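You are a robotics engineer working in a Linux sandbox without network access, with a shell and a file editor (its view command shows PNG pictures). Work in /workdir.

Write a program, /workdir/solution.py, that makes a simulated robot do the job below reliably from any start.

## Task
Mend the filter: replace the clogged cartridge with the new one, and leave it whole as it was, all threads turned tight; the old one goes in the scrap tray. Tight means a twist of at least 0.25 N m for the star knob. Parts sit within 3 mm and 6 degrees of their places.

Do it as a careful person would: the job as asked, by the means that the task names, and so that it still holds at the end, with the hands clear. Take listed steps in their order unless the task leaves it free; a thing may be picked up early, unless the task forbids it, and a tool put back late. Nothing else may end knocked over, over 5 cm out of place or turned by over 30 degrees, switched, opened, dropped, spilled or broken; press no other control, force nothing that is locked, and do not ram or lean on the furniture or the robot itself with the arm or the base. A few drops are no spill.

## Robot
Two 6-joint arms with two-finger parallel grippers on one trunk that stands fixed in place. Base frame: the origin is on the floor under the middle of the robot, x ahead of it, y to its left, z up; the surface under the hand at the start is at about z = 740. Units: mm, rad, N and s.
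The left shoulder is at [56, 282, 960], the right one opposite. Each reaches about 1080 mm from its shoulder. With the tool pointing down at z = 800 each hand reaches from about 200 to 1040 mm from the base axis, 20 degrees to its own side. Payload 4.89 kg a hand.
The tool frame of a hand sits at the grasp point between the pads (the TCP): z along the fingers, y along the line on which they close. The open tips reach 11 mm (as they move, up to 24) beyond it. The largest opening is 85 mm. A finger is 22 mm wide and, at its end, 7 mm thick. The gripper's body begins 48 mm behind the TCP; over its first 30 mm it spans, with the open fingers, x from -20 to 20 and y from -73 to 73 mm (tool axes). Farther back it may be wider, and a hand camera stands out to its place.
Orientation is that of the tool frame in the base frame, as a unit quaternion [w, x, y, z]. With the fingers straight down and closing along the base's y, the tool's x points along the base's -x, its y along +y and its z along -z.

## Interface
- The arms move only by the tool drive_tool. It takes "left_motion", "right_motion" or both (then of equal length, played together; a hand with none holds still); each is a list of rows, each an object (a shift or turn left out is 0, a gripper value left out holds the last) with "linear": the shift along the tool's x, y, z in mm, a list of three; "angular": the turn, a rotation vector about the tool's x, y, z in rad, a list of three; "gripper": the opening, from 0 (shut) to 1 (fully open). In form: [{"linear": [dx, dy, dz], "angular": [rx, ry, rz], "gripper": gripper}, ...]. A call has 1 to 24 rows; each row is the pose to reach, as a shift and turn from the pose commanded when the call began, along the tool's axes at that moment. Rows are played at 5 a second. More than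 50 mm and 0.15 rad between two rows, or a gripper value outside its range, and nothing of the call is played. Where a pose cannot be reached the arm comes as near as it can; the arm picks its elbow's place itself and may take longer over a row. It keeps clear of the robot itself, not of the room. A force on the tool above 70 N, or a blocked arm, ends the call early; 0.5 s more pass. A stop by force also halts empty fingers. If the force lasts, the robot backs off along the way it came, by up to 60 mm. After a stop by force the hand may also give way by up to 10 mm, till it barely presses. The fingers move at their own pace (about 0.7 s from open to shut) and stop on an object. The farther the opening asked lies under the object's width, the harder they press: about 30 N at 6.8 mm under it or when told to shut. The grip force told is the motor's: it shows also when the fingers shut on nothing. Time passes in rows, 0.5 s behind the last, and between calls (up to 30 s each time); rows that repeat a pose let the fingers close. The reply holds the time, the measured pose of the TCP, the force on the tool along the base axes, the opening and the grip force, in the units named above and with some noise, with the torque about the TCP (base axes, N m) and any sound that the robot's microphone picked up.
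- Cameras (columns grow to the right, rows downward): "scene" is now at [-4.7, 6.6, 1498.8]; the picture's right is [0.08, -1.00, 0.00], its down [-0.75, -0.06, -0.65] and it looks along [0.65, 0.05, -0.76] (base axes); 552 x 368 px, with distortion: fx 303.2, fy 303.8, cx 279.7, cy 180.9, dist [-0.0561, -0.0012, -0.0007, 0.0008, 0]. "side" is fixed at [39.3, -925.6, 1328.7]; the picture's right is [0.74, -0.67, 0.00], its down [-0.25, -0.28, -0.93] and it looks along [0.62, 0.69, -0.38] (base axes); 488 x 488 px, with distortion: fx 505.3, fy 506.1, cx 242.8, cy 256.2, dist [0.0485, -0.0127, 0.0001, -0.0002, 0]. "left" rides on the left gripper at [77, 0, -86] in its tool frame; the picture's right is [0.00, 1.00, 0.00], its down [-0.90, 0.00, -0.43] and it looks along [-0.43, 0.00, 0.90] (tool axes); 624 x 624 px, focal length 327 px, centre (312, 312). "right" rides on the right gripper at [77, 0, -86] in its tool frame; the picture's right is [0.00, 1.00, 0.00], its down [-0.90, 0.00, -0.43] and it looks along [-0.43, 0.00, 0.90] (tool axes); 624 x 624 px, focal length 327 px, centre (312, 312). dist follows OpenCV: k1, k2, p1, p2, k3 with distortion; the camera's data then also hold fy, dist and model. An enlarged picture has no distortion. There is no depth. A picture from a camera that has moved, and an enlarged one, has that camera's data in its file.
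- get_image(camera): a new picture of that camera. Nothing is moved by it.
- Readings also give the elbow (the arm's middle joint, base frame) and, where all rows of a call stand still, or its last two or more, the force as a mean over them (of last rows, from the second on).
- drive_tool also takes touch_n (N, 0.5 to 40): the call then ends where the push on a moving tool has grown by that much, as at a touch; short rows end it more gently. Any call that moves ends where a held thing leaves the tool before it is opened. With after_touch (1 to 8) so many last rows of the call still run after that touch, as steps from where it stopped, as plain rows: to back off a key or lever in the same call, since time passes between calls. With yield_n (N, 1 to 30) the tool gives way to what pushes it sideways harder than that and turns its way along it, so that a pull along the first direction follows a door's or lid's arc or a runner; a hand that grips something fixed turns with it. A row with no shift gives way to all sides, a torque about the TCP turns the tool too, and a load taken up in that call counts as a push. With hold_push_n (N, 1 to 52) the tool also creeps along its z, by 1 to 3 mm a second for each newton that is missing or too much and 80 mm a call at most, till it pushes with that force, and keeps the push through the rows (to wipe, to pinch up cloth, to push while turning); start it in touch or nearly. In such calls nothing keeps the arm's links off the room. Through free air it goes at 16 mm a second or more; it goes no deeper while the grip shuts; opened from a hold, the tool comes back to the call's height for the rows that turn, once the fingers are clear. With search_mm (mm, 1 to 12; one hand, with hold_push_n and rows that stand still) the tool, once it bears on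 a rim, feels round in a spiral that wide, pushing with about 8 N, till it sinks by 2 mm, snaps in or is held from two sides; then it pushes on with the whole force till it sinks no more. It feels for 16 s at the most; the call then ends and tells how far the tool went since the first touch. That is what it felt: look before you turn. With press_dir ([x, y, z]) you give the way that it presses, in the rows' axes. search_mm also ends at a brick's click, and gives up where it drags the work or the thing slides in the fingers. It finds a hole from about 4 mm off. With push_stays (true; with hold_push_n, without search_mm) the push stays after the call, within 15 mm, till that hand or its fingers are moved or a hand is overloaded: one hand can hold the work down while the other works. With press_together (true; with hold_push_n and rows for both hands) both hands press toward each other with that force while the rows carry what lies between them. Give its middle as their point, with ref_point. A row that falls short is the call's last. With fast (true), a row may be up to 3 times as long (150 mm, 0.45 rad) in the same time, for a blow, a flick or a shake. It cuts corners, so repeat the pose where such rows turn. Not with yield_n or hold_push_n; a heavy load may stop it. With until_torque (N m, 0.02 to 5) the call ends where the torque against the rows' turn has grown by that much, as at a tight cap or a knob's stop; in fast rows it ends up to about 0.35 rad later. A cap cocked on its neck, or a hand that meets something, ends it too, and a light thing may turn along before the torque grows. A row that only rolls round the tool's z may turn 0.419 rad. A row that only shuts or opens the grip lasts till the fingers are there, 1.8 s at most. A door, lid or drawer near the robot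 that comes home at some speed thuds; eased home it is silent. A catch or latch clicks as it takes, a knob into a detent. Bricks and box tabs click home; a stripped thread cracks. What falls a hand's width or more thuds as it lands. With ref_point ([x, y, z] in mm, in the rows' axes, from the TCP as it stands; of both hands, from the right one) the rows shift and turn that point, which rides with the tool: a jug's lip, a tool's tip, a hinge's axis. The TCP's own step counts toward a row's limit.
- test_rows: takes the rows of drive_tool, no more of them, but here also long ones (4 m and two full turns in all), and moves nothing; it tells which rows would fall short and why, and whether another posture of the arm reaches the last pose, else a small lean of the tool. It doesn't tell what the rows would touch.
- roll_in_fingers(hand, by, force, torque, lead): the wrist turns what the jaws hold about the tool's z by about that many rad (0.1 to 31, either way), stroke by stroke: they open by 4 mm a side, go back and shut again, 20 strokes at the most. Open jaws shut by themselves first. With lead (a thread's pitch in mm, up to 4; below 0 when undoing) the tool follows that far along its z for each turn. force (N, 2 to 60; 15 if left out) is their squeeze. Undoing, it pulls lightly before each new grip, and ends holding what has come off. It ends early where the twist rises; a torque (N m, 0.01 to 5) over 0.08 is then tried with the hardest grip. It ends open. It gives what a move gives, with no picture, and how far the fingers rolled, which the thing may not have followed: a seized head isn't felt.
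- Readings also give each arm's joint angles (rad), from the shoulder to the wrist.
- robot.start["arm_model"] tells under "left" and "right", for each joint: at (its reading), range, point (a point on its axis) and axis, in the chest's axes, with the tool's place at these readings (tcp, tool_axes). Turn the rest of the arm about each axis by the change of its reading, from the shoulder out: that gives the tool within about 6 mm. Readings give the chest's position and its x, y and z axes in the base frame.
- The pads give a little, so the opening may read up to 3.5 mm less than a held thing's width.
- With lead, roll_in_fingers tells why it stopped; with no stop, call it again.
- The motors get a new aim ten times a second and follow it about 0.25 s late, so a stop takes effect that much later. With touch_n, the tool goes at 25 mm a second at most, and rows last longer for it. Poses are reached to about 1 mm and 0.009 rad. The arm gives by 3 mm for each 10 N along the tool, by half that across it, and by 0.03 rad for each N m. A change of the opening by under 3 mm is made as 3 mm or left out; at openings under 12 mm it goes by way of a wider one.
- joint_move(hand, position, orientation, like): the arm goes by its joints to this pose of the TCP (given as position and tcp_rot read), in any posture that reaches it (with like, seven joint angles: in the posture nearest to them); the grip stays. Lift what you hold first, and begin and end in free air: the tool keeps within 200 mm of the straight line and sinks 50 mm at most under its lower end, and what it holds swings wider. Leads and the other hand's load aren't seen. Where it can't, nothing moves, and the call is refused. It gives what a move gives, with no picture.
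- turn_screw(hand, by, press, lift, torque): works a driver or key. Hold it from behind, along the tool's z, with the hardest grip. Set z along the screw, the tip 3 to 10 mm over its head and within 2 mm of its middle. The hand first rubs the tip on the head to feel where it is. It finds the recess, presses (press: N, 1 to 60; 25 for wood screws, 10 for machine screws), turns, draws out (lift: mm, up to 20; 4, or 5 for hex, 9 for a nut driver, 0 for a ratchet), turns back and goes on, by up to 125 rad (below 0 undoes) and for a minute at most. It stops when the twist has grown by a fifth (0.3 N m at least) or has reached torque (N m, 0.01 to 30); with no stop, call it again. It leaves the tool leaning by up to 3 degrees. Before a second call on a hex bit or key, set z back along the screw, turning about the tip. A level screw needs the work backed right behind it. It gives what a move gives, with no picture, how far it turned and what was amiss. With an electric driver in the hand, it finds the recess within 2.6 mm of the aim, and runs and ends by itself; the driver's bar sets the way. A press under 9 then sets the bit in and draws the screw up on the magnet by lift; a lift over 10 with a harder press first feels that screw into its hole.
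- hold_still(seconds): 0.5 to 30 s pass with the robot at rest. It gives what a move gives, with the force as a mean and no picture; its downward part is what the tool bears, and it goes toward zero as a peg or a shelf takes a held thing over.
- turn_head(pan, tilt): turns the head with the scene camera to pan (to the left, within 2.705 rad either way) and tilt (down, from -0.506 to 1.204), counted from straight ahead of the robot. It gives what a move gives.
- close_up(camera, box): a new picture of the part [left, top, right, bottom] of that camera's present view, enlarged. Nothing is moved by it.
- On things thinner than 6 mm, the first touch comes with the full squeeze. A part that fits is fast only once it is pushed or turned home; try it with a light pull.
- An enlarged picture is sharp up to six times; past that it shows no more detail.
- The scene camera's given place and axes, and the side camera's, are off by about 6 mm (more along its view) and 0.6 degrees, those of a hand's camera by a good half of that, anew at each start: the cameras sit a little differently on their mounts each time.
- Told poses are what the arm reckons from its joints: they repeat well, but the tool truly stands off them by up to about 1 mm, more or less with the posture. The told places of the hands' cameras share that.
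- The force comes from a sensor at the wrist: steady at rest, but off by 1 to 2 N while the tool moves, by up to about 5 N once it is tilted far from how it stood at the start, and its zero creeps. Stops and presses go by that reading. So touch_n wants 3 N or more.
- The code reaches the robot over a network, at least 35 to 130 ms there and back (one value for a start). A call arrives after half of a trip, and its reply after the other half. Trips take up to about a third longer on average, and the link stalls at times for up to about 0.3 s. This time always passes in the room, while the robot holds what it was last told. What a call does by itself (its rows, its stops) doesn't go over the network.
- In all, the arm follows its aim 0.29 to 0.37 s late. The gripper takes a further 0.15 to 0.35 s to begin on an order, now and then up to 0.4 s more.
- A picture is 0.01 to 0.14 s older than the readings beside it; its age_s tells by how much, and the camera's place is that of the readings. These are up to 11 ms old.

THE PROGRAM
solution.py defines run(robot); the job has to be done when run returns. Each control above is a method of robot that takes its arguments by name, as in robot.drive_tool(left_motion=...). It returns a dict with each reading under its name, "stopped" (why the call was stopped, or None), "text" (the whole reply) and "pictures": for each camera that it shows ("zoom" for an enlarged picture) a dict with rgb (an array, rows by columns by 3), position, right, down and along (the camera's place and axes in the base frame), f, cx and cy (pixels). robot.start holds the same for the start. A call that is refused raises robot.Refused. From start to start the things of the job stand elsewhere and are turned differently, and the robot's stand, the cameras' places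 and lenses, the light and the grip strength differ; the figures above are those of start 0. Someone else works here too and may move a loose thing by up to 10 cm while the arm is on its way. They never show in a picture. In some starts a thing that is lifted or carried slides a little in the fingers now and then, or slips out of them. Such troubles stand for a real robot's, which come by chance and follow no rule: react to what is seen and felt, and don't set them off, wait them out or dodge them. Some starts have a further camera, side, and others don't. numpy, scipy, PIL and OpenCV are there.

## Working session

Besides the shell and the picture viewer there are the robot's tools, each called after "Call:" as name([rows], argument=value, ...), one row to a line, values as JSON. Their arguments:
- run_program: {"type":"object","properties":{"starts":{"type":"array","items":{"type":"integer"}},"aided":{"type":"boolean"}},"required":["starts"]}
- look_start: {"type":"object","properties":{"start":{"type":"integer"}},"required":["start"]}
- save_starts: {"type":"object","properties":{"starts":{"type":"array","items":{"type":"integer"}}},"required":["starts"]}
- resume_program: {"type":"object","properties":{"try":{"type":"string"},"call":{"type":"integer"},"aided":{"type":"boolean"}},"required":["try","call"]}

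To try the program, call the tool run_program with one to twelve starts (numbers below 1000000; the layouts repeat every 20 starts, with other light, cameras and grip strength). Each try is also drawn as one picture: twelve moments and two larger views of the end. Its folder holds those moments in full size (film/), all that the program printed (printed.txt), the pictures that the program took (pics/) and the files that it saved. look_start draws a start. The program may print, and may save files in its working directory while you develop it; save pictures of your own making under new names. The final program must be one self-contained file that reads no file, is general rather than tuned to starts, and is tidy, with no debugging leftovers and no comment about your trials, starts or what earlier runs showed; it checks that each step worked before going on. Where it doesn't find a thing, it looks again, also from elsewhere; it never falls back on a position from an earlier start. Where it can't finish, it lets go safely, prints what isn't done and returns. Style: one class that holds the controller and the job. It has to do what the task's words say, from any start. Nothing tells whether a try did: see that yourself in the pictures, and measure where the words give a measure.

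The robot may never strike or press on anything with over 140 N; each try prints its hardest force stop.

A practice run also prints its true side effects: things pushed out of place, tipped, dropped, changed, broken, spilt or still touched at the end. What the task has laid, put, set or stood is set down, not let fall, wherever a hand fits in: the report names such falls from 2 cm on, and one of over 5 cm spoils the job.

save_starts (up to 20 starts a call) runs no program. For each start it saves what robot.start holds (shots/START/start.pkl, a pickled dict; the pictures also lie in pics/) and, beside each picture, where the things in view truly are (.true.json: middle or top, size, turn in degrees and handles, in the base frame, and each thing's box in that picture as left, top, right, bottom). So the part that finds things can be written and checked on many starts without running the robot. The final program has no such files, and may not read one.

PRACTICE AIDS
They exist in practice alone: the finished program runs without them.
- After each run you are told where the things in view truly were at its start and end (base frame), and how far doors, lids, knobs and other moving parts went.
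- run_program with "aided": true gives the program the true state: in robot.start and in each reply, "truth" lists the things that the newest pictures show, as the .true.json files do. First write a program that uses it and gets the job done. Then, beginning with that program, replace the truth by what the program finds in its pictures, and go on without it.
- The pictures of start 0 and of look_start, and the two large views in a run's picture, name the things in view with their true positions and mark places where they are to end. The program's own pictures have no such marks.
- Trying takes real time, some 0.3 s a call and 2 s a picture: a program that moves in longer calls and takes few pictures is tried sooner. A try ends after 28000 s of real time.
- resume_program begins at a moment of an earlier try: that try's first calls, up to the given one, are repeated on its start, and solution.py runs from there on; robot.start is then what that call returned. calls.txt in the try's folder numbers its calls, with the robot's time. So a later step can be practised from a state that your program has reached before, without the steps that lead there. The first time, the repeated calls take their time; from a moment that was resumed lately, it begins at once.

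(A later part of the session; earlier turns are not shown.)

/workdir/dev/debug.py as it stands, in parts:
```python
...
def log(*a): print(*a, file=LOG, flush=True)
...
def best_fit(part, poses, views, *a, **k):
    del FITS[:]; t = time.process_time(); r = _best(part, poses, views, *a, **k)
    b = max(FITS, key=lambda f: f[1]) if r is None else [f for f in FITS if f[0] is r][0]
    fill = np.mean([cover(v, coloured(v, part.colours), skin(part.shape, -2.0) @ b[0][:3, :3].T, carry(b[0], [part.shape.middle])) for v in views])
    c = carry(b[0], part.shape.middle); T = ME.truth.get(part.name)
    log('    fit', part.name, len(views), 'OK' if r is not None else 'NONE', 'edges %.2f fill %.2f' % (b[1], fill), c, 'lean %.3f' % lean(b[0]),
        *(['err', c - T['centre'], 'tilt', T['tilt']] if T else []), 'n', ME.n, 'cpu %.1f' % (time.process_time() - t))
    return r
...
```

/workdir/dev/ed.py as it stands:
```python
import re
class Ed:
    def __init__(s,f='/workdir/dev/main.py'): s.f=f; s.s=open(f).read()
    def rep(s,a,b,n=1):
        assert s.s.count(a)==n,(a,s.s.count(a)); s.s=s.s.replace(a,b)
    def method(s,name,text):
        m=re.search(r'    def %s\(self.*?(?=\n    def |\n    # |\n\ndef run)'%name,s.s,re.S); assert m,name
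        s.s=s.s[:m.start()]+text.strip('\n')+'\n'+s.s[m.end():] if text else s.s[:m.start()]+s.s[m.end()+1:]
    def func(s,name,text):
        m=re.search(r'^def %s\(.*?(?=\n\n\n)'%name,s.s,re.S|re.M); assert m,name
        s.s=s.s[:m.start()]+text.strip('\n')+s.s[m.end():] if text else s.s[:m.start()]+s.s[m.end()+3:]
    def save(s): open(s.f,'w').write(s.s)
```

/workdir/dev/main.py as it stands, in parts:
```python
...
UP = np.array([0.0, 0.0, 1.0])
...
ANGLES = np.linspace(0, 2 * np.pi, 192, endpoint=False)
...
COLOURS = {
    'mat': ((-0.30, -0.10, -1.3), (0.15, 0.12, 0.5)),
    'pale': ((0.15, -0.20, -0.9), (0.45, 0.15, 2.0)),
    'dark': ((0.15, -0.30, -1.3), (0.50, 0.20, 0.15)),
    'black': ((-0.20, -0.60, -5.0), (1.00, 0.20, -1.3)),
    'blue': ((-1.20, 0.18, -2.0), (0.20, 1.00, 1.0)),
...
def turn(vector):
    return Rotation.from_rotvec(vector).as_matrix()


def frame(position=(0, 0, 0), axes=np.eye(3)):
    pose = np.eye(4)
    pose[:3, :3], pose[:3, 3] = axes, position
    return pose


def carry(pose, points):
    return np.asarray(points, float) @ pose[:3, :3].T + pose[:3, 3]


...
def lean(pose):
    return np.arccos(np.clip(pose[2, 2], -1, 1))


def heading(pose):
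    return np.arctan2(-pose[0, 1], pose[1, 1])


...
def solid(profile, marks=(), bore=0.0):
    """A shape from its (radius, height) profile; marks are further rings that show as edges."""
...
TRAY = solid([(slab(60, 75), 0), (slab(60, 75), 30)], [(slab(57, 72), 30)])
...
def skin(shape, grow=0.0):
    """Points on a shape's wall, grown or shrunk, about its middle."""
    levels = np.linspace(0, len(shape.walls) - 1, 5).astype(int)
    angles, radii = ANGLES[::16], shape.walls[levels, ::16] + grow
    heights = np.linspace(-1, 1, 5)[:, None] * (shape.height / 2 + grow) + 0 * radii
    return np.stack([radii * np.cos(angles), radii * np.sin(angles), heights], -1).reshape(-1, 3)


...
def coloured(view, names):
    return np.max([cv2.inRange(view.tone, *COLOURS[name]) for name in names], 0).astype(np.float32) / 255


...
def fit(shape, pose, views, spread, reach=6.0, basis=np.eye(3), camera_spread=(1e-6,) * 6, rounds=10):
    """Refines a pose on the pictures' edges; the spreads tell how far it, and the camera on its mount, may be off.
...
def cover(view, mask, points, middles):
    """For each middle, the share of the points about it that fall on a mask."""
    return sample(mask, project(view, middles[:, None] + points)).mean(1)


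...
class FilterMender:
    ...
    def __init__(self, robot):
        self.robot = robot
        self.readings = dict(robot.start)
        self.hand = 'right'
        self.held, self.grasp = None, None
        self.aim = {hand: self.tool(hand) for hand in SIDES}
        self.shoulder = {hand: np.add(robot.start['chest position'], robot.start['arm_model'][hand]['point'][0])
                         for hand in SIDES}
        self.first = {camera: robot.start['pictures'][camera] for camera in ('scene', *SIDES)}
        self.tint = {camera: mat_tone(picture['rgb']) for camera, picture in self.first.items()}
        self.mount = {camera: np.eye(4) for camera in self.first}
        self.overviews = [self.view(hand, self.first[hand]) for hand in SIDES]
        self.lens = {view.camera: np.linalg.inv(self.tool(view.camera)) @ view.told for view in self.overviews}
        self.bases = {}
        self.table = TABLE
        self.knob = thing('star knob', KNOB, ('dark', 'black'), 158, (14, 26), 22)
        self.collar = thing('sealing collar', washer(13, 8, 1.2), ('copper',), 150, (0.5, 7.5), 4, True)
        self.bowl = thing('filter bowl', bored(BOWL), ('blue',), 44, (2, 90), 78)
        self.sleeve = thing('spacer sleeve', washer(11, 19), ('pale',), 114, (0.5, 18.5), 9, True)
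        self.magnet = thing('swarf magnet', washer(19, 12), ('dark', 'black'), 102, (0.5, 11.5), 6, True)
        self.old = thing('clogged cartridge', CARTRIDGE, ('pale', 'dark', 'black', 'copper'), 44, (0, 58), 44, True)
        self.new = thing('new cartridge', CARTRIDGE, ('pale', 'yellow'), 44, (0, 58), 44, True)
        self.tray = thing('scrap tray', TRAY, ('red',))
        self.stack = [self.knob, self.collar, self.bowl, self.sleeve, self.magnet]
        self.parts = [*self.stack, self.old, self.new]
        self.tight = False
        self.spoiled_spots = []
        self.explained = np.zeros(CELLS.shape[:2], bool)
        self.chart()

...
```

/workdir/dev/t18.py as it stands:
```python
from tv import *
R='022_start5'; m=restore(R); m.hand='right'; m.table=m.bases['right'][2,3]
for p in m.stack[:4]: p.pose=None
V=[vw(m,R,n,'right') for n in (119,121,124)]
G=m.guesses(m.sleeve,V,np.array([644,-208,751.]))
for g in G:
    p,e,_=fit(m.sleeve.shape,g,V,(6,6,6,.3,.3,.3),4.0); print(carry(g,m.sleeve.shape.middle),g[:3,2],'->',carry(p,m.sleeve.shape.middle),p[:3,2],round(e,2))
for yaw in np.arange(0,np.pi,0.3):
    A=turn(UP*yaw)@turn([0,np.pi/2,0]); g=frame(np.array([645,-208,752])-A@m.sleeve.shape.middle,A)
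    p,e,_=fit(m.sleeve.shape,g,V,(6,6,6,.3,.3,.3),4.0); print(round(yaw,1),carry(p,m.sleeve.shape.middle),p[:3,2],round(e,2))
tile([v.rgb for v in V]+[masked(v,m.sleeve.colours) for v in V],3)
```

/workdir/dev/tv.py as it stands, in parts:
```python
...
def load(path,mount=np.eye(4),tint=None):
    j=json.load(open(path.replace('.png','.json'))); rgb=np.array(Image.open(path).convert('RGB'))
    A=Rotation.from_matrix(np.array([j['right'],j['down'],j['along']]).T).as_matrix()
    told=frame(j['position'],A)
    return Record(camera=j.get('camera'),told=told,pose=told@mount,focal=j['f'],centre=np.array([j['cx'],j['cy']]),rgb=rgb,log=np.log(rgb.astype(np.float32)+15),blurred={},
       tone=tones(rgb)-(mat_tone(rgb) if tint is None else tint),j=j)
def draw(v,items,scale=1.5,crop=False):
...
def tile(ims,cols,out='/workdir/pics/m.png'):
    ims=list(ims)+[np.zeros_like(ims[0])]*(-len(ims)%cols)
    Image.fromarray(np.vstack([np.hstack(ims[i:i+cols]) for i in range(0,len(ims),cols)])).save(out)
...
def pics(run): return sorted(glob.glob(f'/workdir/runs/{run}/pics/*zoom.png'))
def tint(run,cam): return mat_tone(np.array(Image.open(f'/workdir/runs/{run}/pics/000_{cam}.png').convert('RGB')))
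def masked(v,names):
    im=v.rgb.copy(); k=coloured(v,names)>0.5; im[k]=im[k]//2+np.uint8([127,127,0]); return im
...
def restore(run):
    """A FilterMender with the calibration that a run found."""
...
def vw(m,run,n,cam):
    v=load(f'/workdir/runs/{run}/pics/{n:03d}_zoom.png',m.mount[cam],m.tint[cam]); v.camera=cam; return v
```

```bash
cd /workdir/dev; python3 - <<'E'
from ed import Ed
e=Ed('tv.py')
e.rep("""    v=load(f'/workdir/runs/{run}/pics/{n:03d}_zoom.png',m.mount[cam],m.tint[cam]); v.camera=cam; return v""",
"""    cl=[int(l.split()[0]) for l in open(f'/workdir/runs/{run}/calls.txt') if 'close_up' in l]
    P=sorted(pics(run),key=lambda p:int(p.split('/')[-1].split('_')[0]))
    v=load(P[cl.index(n)],m.mount[cam],m.tint[cam]); v.camera=cam; return v""")
e.save()
E
python3 t18.py
```

```text
[ 646.   -209.    748.44] [0. 0. 1.] -> [ 646.01 -208.01  749.55] [-0.02 -0.02  1.  ] 0.24
[ 646.   -209.    748.44] [ 0. -0. -1.] -> [ 645.97 -207.98  749.59] [ 0.02  0.01 -1.  ] 0.24
[ 643.   -209.    754.44] [-0.18  0.44  0.88] -> [ 644.87 -208.35  752.18] [-0.2   0.43  0.88] 0.28
[ 643.   -206.    757.44] [-0.34  0.34  0.88] -> [ 643.56 -205.8   756.15] [-0.26  0.34  0.9 ] 0.2
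[ 643.   -209.    754.44] [-0.48  0.    0.88] -> [ 642.92 -209.04  753.87] [-0.5  -0.    0.86] 0.2
[ 646.   -209.    754.44] [-0.18 -0.44  0.88] -> [ 646.5  -209.12  754.5 ] [-0.24 -0.43  0.87] 0.21
[ 646.   -206.    754.44] [-0.   -0.48  0.88] -> [ 645.1  -207.13  751.92] [ 0.12 -0.4   0.91] 0.24
0.0 [ 644.56 -208.13  752.08] [0.93 0.35 0.11] 0.42
0.3 [ 644.7  -208.05  751.8 ] [ 0.97  0.25 -0.01] 0.6
0.6 [ 644.73 -208.03  751.76] [ 0.99  0.13 -0.1 ] 0.49
0.9 [ 645.24 -208.24  751.15] [ 0.54  0.84 -0.07] 0.23
1.2 [ 645.34 -208.14  751.13] [ 0.28  0.96 -0.09] 0.23
1.5 [ 645.3  -208.04  749.91] [-0.04  1.   -0.06] 0.29
1.8 [ 645.06 -207.6   750.76] [-0.19  0.96  0.19] 0.37
2.1 [ 645.34 -207.97  750.  ] [-0.4   0.91  0.11] 0.33
2.4 [ 645.36 -207.99  751.15] [-0.73  0.68  0.1 ] 0.23
2.7 [ 645.31 -207.72  751.  ] [-0.87  0.49  0.09] 0.2
3.0 [ 644.67 -208.01  751.88] [-0.97 -0.24 -0.05] 0.53
```

View /workdir/pics/m.png

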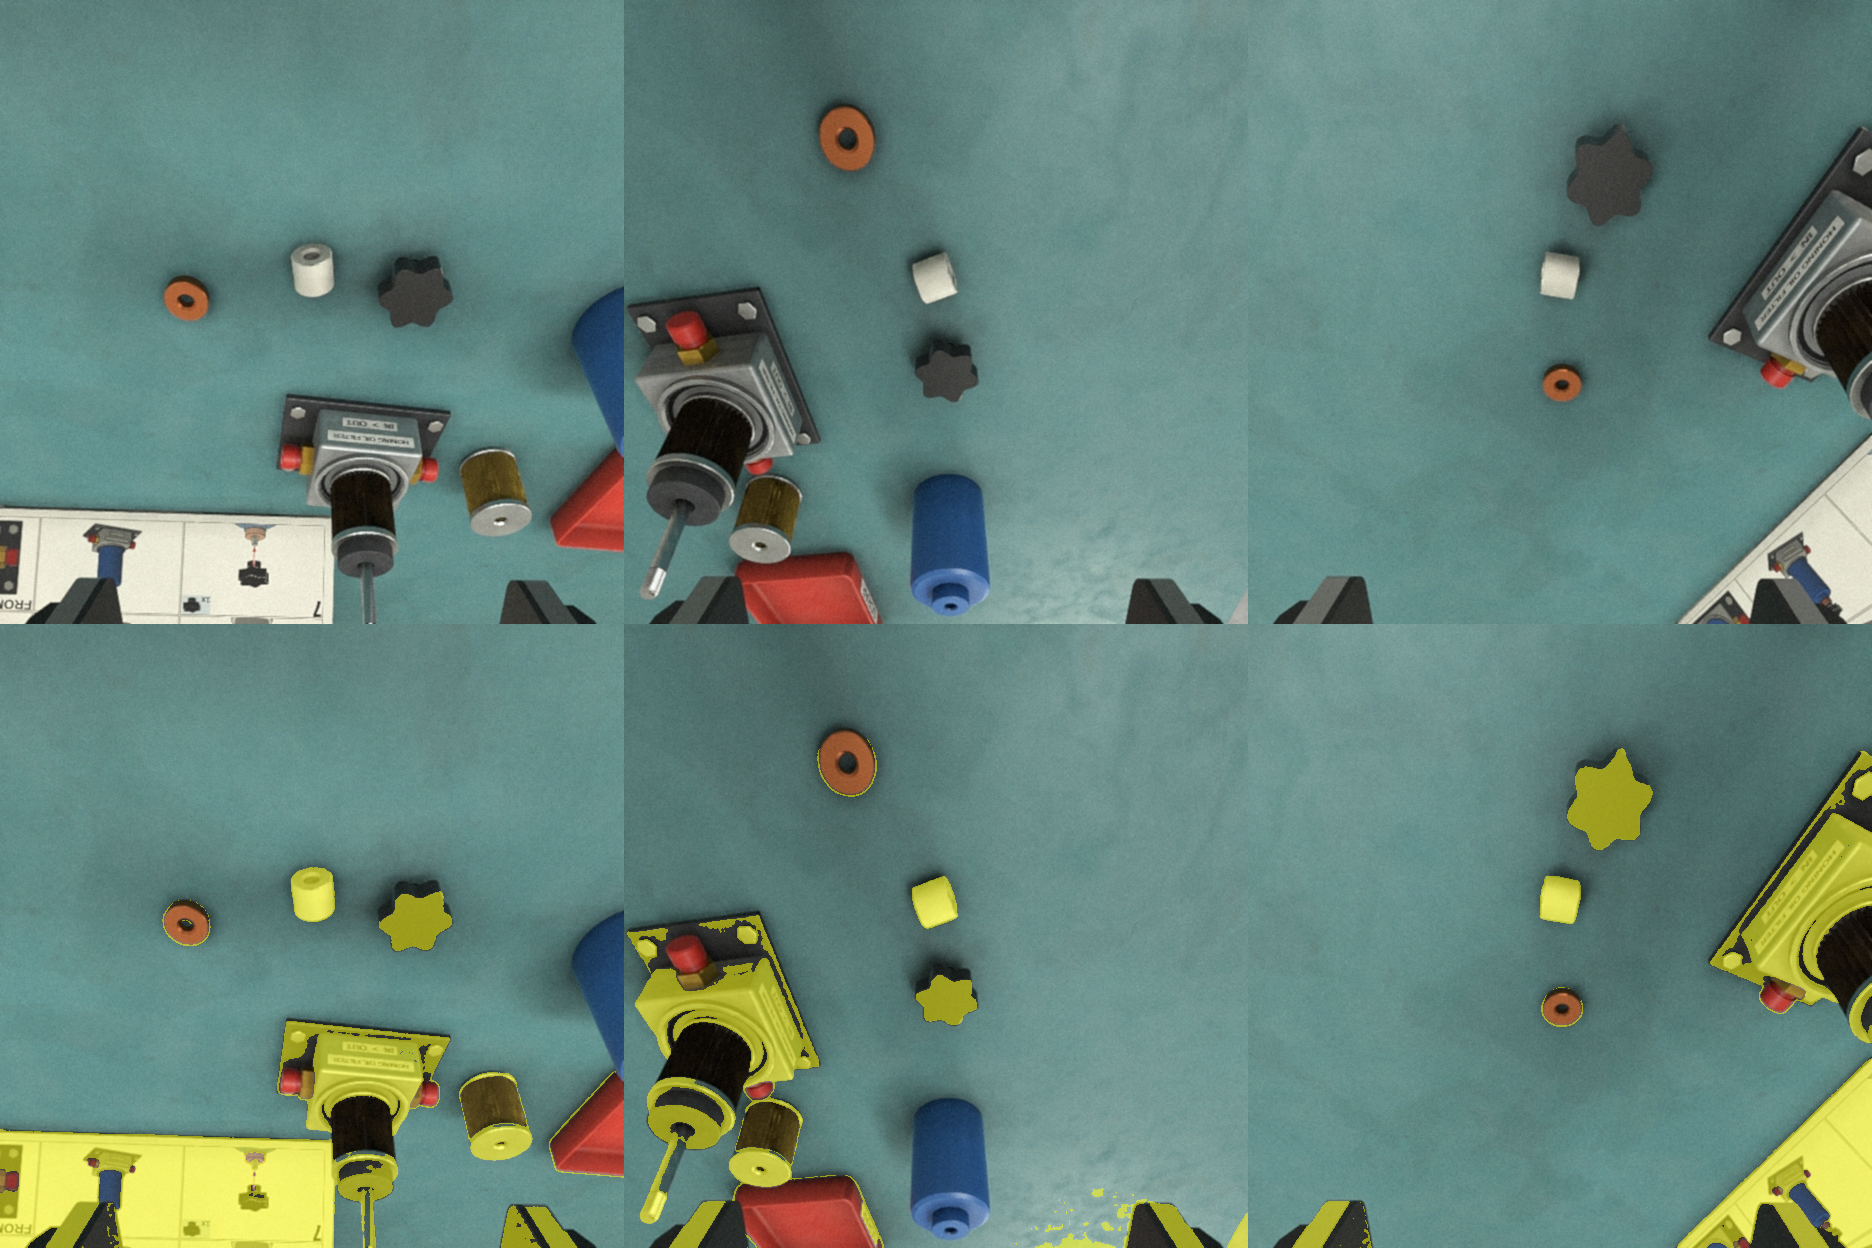

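```bash
cd /workdir/dev; for k in 0 1 3 4 12 6 7 8 10 11 18; do echo "$k: $(grep -m2 'fit scrap' ../runs/022_start$k/log.txt | sed 's/  */ /g' | cut -c15-130 | tr '\n' '|')"; done
cat > t19.py <<'E'
from tv import *
ims=[]
for k in (0,1,3,4,12):
    R=f'022_start{k}'; m=restore(R); L=open(f'../runs/{R}/log.txt').read().split('\n')
    l=[x for x in L if 'fit scrap' in x][1]; n=int(re.search(r' n (\d+)',l)[1])
    hand=[x for x in L if 'set_down clogged' in x][0].split()[-1]
    v=vw(m,R,n,hand); c=np.array(re.search(r'\[(.*?)\]',l)[1].split(),float)
    ims.append(cv2.resize(v.rgb,(380,380))); ims.append(cv2.resize(masked(v,['red']),(380,380)))
tile(ims[::2]+ims[1::2],5)
E
python3 t19.py
```

```text
0: y 3 OK edges 0.62 fill 0.87 [721.12 230.23 757.21] lean 0.003 err [1.12 0.23 2.21] tilt 0 n 46 cpu 0.5|y 1 NONE edges 0.47 fill 0.61 [721.53 230.95 757.3 ] lean 0.024 err [1.53 0.95 2.3 ] tilt 0 n 146 cpu 0.0|
1: y 3 OK edges 0.54 fill 0.74 [819.46 328.78 755.23] lean 0.004 err [-0.54 -1.22 0.23] tilt 0 n 50 cpu 0.6|y 1 NONE edges 0.47 fill 0.40 [820.51 329.04 756.46] lean 0.020 err [ 0.51 -0.96 1.46] tilt 0 n 150 cpu 0.0|
3: y 3 OK edges 0.62 fill 0.77 [769.55 331.22 756.07] lean 0.004 err [-0.45 1.22 1.07] tilt 0 n 46 cpu 0.6|y 1 NONE edges 0.51 fill 0.46 [769.13 331.21 756.56] lean 0.007 err [-0.87 1.21 1.56] tilt 0 n 146 cpu 0.0|
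4: y 3 OK edges 0.58 fill 0.87 [668.65 279.75 755.63] lean 0.002 err [-1.35 -0.25 0.63] tilt 0 n 46 cpu 0.5|y 1 NONE edges 0.54 fill 0.62 [670.06 280.45 755.59] lean 0.017 err [0.06 0.45 0.59] tilt 0 n 146 cpu 0.0|
12: y 3 OK edges 0.60 fill 0.78 [669.15 331.42 756.33] lean 0.009 err [-0.85 1.42 1.33] tilt 0 n 46 cpu 0.5|y 1 NONE edges 0.47 fill 0.40 [670.25 331.83 755.88] lean 0.016 err [0.25 1.83 0.88] tilt 0 n 164 cpu 0.1|
6: y 3 OK edges 0.48 fill 0.93 [720.29 179.95 753.8 ] lean 0.018 err [ 0.29 -0.05 -1.2 ] tilt 0 n 46 cpu 0.5|y 1 OK edges 0.60 fill 0.74 [720.05 178.52 754.63] lean 0.013 err [ 0.05 -1.48 -0.37] tilt 0 n 147 cpu 0.1|
7: y 3 OK edges 0.53 fill 0.79 [670.6 178.51 756.05] lean 0.019 err [ 0.6 -1.49 1.05] tilt 0 n 46 cpu 0.6|y 1 OK edges 0.50 fill 0.75 [671.7 178.79 754.79] lean 0.006 err [ 1.7 -1.21 -0.21] tilt 0 n 147 cpu 0.0|
8: y 3 OK edges 0.53 fill 0.91 [721.05 232.36 755.47] lean 0.019 err [1.05 2.36 0.47] tilt 0 n 46 cpu 0.6|y 1 OK edges 0.57 fill 0.78 [720.96 231.07 755.28] lean 0.012 err [0.96 1.07 0.28] tilt 0 n 147 cpu 0.0|
10: y 3 OK edges 0.53 fill 0.91 [670.1 330.06 753.11] lean 0.014 err [ 0.1 0.06 -1.89] tilt 0 n 46 cpu 0.5|y 1 OK edges 0.55 fill 0.69 [670.57 331.34 754.26] lean 0.016 err [ 0.57 1.34 -0.74] tilt 0 n 146 cpu 0.0|
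11: y 3 OK edges 0.52 fill 0.81 [718.44 279.99 756.32] lean 0.004 err [-1.56 -0.01 1.32] tilt 0 n 46 cpu 0.6|y 1 OK edges 0.52 fill 0.68 [720.29 280.65 754.86] lean 0.016 err [ 0.29 0.65 -0.14] tilt 0 n 165 cpu 0.0|
18: y 3 OK edges 0.46 fill 0.93 [722.11 181.24 756.66] lean 0.028 err [2.11 1.24 1.66] tilt 0 n 46 cpu 0.5|y 1 OK edges 0.57 fill 0.74 [720.5 179.62 755.76] lean 0.010 err [ 0.5 -0.38 0.76] tilt 0 n 147 cpu 0.0|
```

View /workdir/pics/m.png

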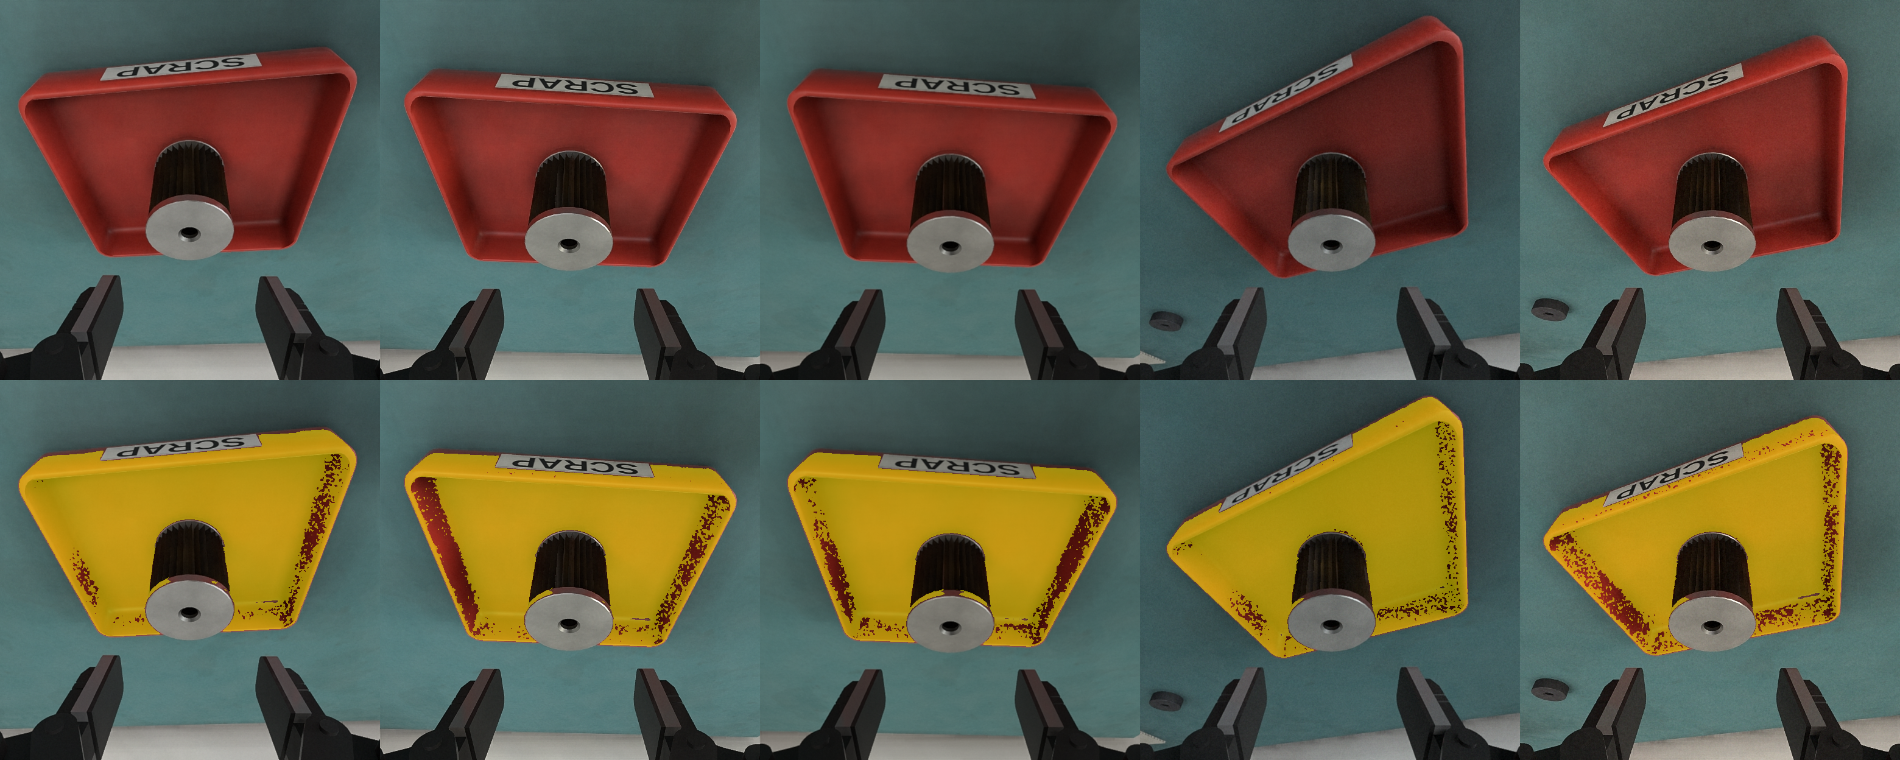

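```bash
cd /workdir/dev; cat > t20.py <<'E'
from tv import *
sets=[]
for k in (0,1,3,4,12,6,7,18):
    R=f'022_start{k}'; m=restore(R); L=open(f'../runs/{R}/log.txt').read().split('\n')
    cl=[int(l.split()[0]) for l in open(f'/workdir/runs/{R}/calls.txt') if 'close_up' in l]
    ls=[x for x in L if 'fit scrap' in x]
    n=int(re.search(r' n (\d+)',ls[1])[1]); hand=[x for x in L if 'set_down clogged' in x][0].split()[-1]
    c=np.array(re.search(r'\[(.*?)\]',ls[0])[1].split(),float)
    T=[t for f in glob.glob(f'/workdir/shots/{k}/pics/*.true.json') for t in json.load(open(f))['things'] if t['name']=='scrap tray'][0]
    n0=int(re.search(r' n (\d+)',ls[0])[1]); i=cl.index(n0)
    sets.append(([vw(m,R,x,'left') for x in cl[i-2:i+1]],c-UP*15,T)); sets.append(([vw(m,R,n,hand)],c-UP*15,T))
print(T)
def sl(a,b,p): return (abs(np.cos(ANGLES)/a)**p+abs(np.sin(ANGLES)/b)**p)**(-1/p)
def rr(a,b,r):
    t=np.linspace(0,np.pi/2,20); P=np.vstack([np.column_stack([sx*(a-r+r*np.cos(t)),sy*(b-r+r*np.sin(t))]) for sx in(1,-1) for sy in (1,-1)]+[np.column_stack([np.linspace(-a+r,a-r,60),np.full(60,s*b)]) for s in (1,-1)]+[np.column_stack([np.full(60,s*a),np.linspace(-b+r,b-r,60)]) for s in (1,-1)])
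    return np.interp(ANGLES,np.arctan2(P[:,1],P[:,0])%(2*np.pi),np.hypot(*P.T),period=2*np.pi)
main.COLOURS['red']=((0.9,-0.7,-2.5),(3,0.3,1))
def test(name,sh):
    E=[];F=[];Ln=[]
    for V,c,T in sets:
        p=frame(c)
        for _ in range(2): p,e,_=fit(sh,frame(p[:3,3],turn(UP*heading(p))),V,(3,3,1.5,.003,.003,.3))
        E.append(e); Ln.append(lean(p)); F.append(np.mean([cover(v,coloured(v,['red']),skin(sh,-2.0)@p[:3,:3].T,carry(p,[sh.middle])) for v in V]))
    print(name,'edges %.3f min %.2f'%(np.mean(E),min(E)),'fill',np.round([min(F[::2]),min(F[1::2])],2),'lean %.3f'%max(Ln)); return p
test('now',TRAY)
for r in (6,9,12):
  for top in (0,1):
    prof=[(rr(60,75,r),0),(rr(60,75,r),30)] if not top else [(rr(60,75,r),0),(rr(60,75,r),29),(rr(59,74,r-1),30)]
    p=test(f'r{r} top{top}',solid(prof,[(rr(57,72,r-3),29.5 if top else 30)]))
for q in (16,24,32): test(f'p{q}',solid([(sl(60,75,q),0),(sl(60,75,q),30)],[(sl(57,72,q),30)]))
for w in (2,4,5): test(f'w{w}',solid([(sl(60,75,24),0),(sl(60,75,24),30)],[(sl(60-w,75-w,24),30)]))
sh=solid([(sl(60,75,24),0),(sl(60,75,24),30)],[(sl(57,72,24),30)])
ims=[]
for V,c,T in sets[:2]+sets[7:8]:
    p=frame(c)
    for _ in range(2): p,e,_=fit(sh,p,V,(3,3,1.5,.003,.003,.3))
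    ims.append(draw(V[0],[(sh,p)],2,600))
tile(ims,3)
E
python3 t20.py
```

```text
Traceback (most recent call last):
  File "/workdir/dev/t20.py", line 9, in <module>
    T=[t for f in glob.glob(f'/workdir/shots/{k}/pics/*.true.json') for t in json.load(open(f))['things'] if t['name']=='scrap tray'][0]
      ~~~~~~~~~~~~~~~~~~~~~~~~~~~~~~~~~~~~~~~~~~~~~~~~~~~~~~~~~~~~~~~~~~~~~~~~~~~~~~~~~~~~~~~~~~~~~~~~~~~~~~~~~~~~~~~~~~~~~~~~~~~~~~~^^^
IndexError: list index out of range
```

View /workdir/pics/m.png

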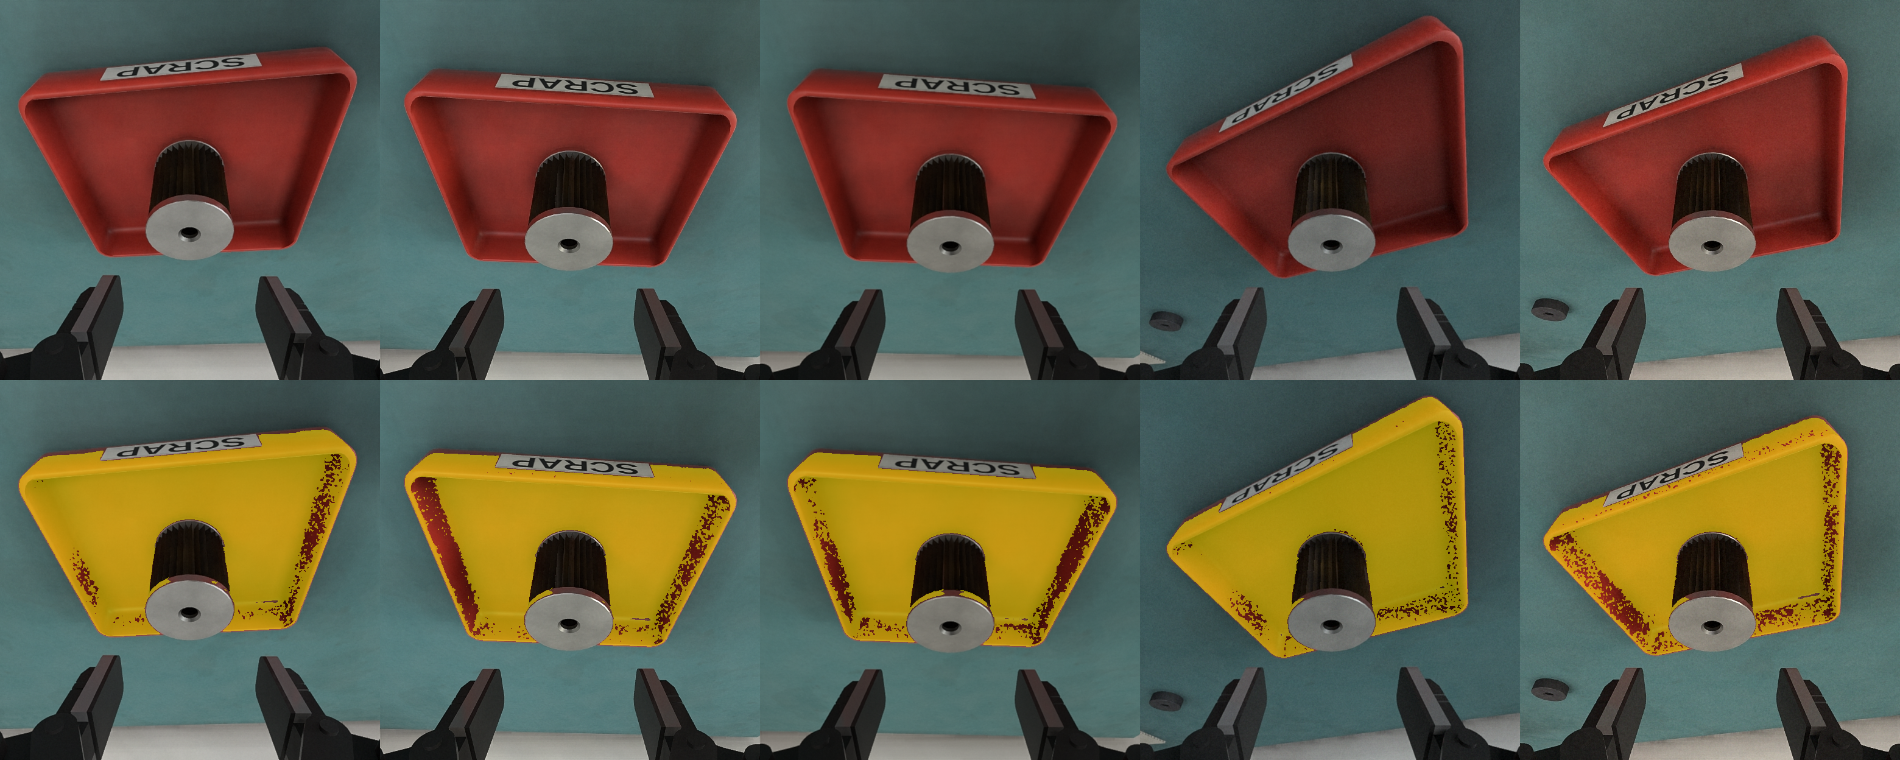

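```bash
cd /workdir/dev; sed -i "s/^    T=\[t for f in glob.*/    T=None/" t20.py; python3 t20.py
```

```text
None
now edges 0.565 min 0.49 fill [0.93 0.67] lean 0.012
r6 top0 edges 0.571 min 0.49 fill [0.93 0.7 ] lean 0.008
r6 top1 edges 0.586 min 0.52 fill [0.93 0.7 ] lean 0.010
r9 top0 edges 0.625 min 0.52 fill [0.93 0.67] lean 0.007
r9 top1 edges 0.616 min 0.52 fill [0.93 0.67] lean 0.009
r12 top0 edges 0.569 min 0.46 fill [0.93 0.67] lean 0.012
r12 top1 edges 0.588 min 0.53 fill [0.93 0.67] lean 0.013
p16 edges 0.601 min 0.50 fill [0.93 0.67] lean 0.006
p24 edges 0.570 min 0.45 fill [0.93 0.67] lean 0.009
p32 edges 0.556 min 0.47 fill [0.93 0.72] lean 0.013
w2 edges 0.600 min 0.46 fill [0.93 0.7 ] lean 0.007
w4 edges 0.516 min 0.46 fill [0.93 0.7 ] lean 0.011
w5 edges 0.497 min 0.43 fill [0.92 0.7 ] lean 0.014
```

```bash
cd /workdir/dev; python3 - <<'E'
s=open('t20.py').read()
s=s[:s.index("test('now'")]+'''
for q in (12,16):
  for g in (0,0.7,1.4):
    for w in (2,2.5,3):
      for h in (29,30,31):
        if h!=30 and (w!=2.5): continue
        test(f'p{q} g{g} w{w} h{h}',solid([(sl(60+g,75+g,q),0),(sl(60+g,75+g,q),h)],[(sl(60+g-w,75+g-w,q),h)]))
for r in (8,9,10):
  for w in (2,2.5): test(f'r{r} w{w}',solid([(rr(60,75,r),0),(rr(60,75,r),30)],[(rr(60-w,75-w,r-w),30)]))
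'''
open('t21.py','w').write(s)
E
python3 t21.py
```

```text
None
p12 g0 w2 h30 edges 0.571 min 0.48 fill [0.93 0.67] lean 0.009
p12 g0 w2.5 h29 edges 0.599 min 0.43 fill [0.94 0.67] lean 0.013
p12 g0 w2.5 h30 edges 0.599 min 0.40 fill [0.93 0.67] lean 0.012
p12 g0 w2.5 h31 edges 0.596 min 0.41 fill [0.92 0.67] lean 0.008
p12 g0 w3 h30 edges 0.544 min 0.39 fill [0.93 0.67] lean 0.012
p12 g0.7 w2 h30 edges 0.546 min 0.45 fill [0.88 0.68] lean 0.013
p12 g0.7 w2.5 h29 edges 0.598 min 0.45 fill [0.88 0.67] lean 0.011
p12 g0.7 w2.5 h30 edges 0.589 min 0.45 fill [0.88 0.67] lean 0.016
p12 g0.7 w2.5 h31 edges 0.586 min 0.43 fill [0.87 0.67] lean 0.017
p12 g0.7 w3 h30 edges 0.575 min 0.45 fill [0.87 0.67] lean 0.009
p12 g1.4 w2 h30 edges 0.536 min 0.48 fill [0.84 0.62] lean 0.010
p12 g1.4 w2.5 h29 edges 0.552 min 0.47 fill [0.83 0.64] lean 0.013
p12 g1.4 w2.5 h30 edges 0.549 min 0.47 fill [0.83 0.64] lean 0.014
p12 g1.4 w2.5 h31 edges 0.540 min 0.45 fill [0.83 0.63] lean 0.014
p12 g1.4 w3 h30 edges 0.546 min 0.47 fill [0.84 0.65] lean 0.011
p16 g0 w2 h30 edges 0.613 min 0.48 fill [0.93 0.67] lean 0.006
p16 g0 w2.5 h29 edges 0.650 min 0.51 fill [0.93 0.67] lean 0.006
p16 g0 w2.5 h30 edges 0.650 min 0.47 fill [0.93 0.67] lean 0.007
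p16 g0 w2.5 h31 edges 0.649 min 0.50 fill [0.92 0.67] lean 0.007
p16 g0 w3 h30 edges 0.601 min 0.50 fill [0.93 0.67] lean 0.006
p16 g0.7 w2 h30 edges 0.580 min 0.48 fill [0.87 0.67] lean 0.013
p16 g0.7 w2.5 h29 edges 0.633 min 0.45 fill [0.88 0.67] lean 0.010
p16 g0.7 w2.5 h30 edges 0.638 min 0.54 fill [0.87 0.67] lean 0.010
p16 g0.7 w2.5 h31 edges 0.636 min 0.55 fill [0.87 0.67] lean 0.010
p16 g0.7 w3 h30 edges 0.617 min 0.47 fill [0.87 0.67] lean 0.009
p16 g1.4 w2 h30 edges 0.546 min 0.48 fill [0.85 0.67] lean 0.019
p16 g1.4 w2.5 h29 edges 0.585 min 0.51 fill [0.84 0.67] lean 0.013
p16 g1.4 w2.5 h30 edges 0.577 min 0.48 fill [0.84 0.67] lean 0.020
p16 g1.4 w2.5 h31 edges 0.587 min 0.52 fill [0.83 0.67] lean 0.015
p16 g1.4 w3 h30 edges 0.562 min 0.50 fill [0.85 0.67] lean 0.009
r8 w2 edges 0.633 min 0.53 fill [0.93 0.67] lean 0.008
r8 w2.5 edges 0.653 min 0.57 fill [0.93 0.67] lean 0.005
r9 w2 edges 0.628 min 0.41 fill [0.93 0.67] lean 0.007
r9 w2.5 edges 0.679 min 0.59 fill [0.93 0.67] lean 0.007
r10 w2 edges 0.612 min 0.48 fill [0.93 0.67] lean 0.008
r10 w2.5 edges 0.665 min 0.48 fill [0.93 0.67] lean 0.007
```

```bash
cd /workdir/dev; cat ../runs/022_start3/printed.txt | tail -8; tail -3 ../runs/022_start3/log.txt | cut -c1-200; tail -3 ../runs/022_start3/calls.txt; for k in 0 1 4 12; do tail -1 ../runs/022_start$k/log.txt; done; ls -la --time-style=full-iso ../runs/022_start3 ../runs/022_start4 | cut -c24-
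```

```text
    fit scrap tray 3 NONE edges 0.29 fill 0.64 [787.19 316.73 757.05] lean 0.024 err [ 17.19 -13.27   2.05] tilt 0 n 621 cpu 0.7
 views_of [812.  428.  755.9] t 1584.5 n 621 left
    fit scrap tray 3 NONE edges 0.33 fill 0.44 [769.31 350.72 756.51] lean 0.030 err [-0.69 20.72  1.51] tilt 0 n 628 cpu 0.6
629 1606.7 s drive_tool
630 1608.9 s drive_tool
631 1609.0 s close_up
END t 2049.2 calls 834 cpu 220
END t 1899.9 calls 768 cpu 202
END t 1995.8 calls 806 cpu 212
END t 2120.7 calls 838 cpu 228


nt    4096 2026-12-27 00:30:38.089860781 +0000 .
nt    4096 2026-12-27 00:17:00.406977686 +0000 ..
nt   14140 1970-01-01 00:00:00.000000000 +0000 calls.txt
nt    4096 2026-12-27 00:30:37.816926268 +0000 film
nt 1388936 1970-01-01 00:00:00.000000000 +0000 film.png
nt   15418 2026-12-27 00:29:57.332928086 +0000 log.txt
nt   20480 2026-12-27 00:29:59.565715409 +0000 pics
nt       0 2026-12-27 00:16:35.554341456 +0000 printed.txt
nt   63681 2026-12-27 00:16:35.198099959 +0000 solution.py



nt    4096 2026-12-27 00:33:51.440917573 +0000 .
nt    4096 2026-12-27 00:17:00.406977686 +0000 ..
nt   18186 1970-01-01 00:00:00.000000000 +0000 calls.txt
nt    4096 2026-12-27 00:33:50.592917611 +0000 film
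nt 1273510 1970-01-01 00:00:00.000000000 +0000 film.png
nt   19342 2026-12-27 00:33:24.514432512 +0000 log.txt
nt    5872 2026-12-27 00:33:24.516918782 +0000 map.png
nt   20480 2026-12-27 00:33:21.724510688 +0000 pics
nt     228 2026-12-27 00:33:23.288918837 +0000 printed.txt
nt   63681 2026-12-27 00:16:35.993531851 +0000 solution.py
```

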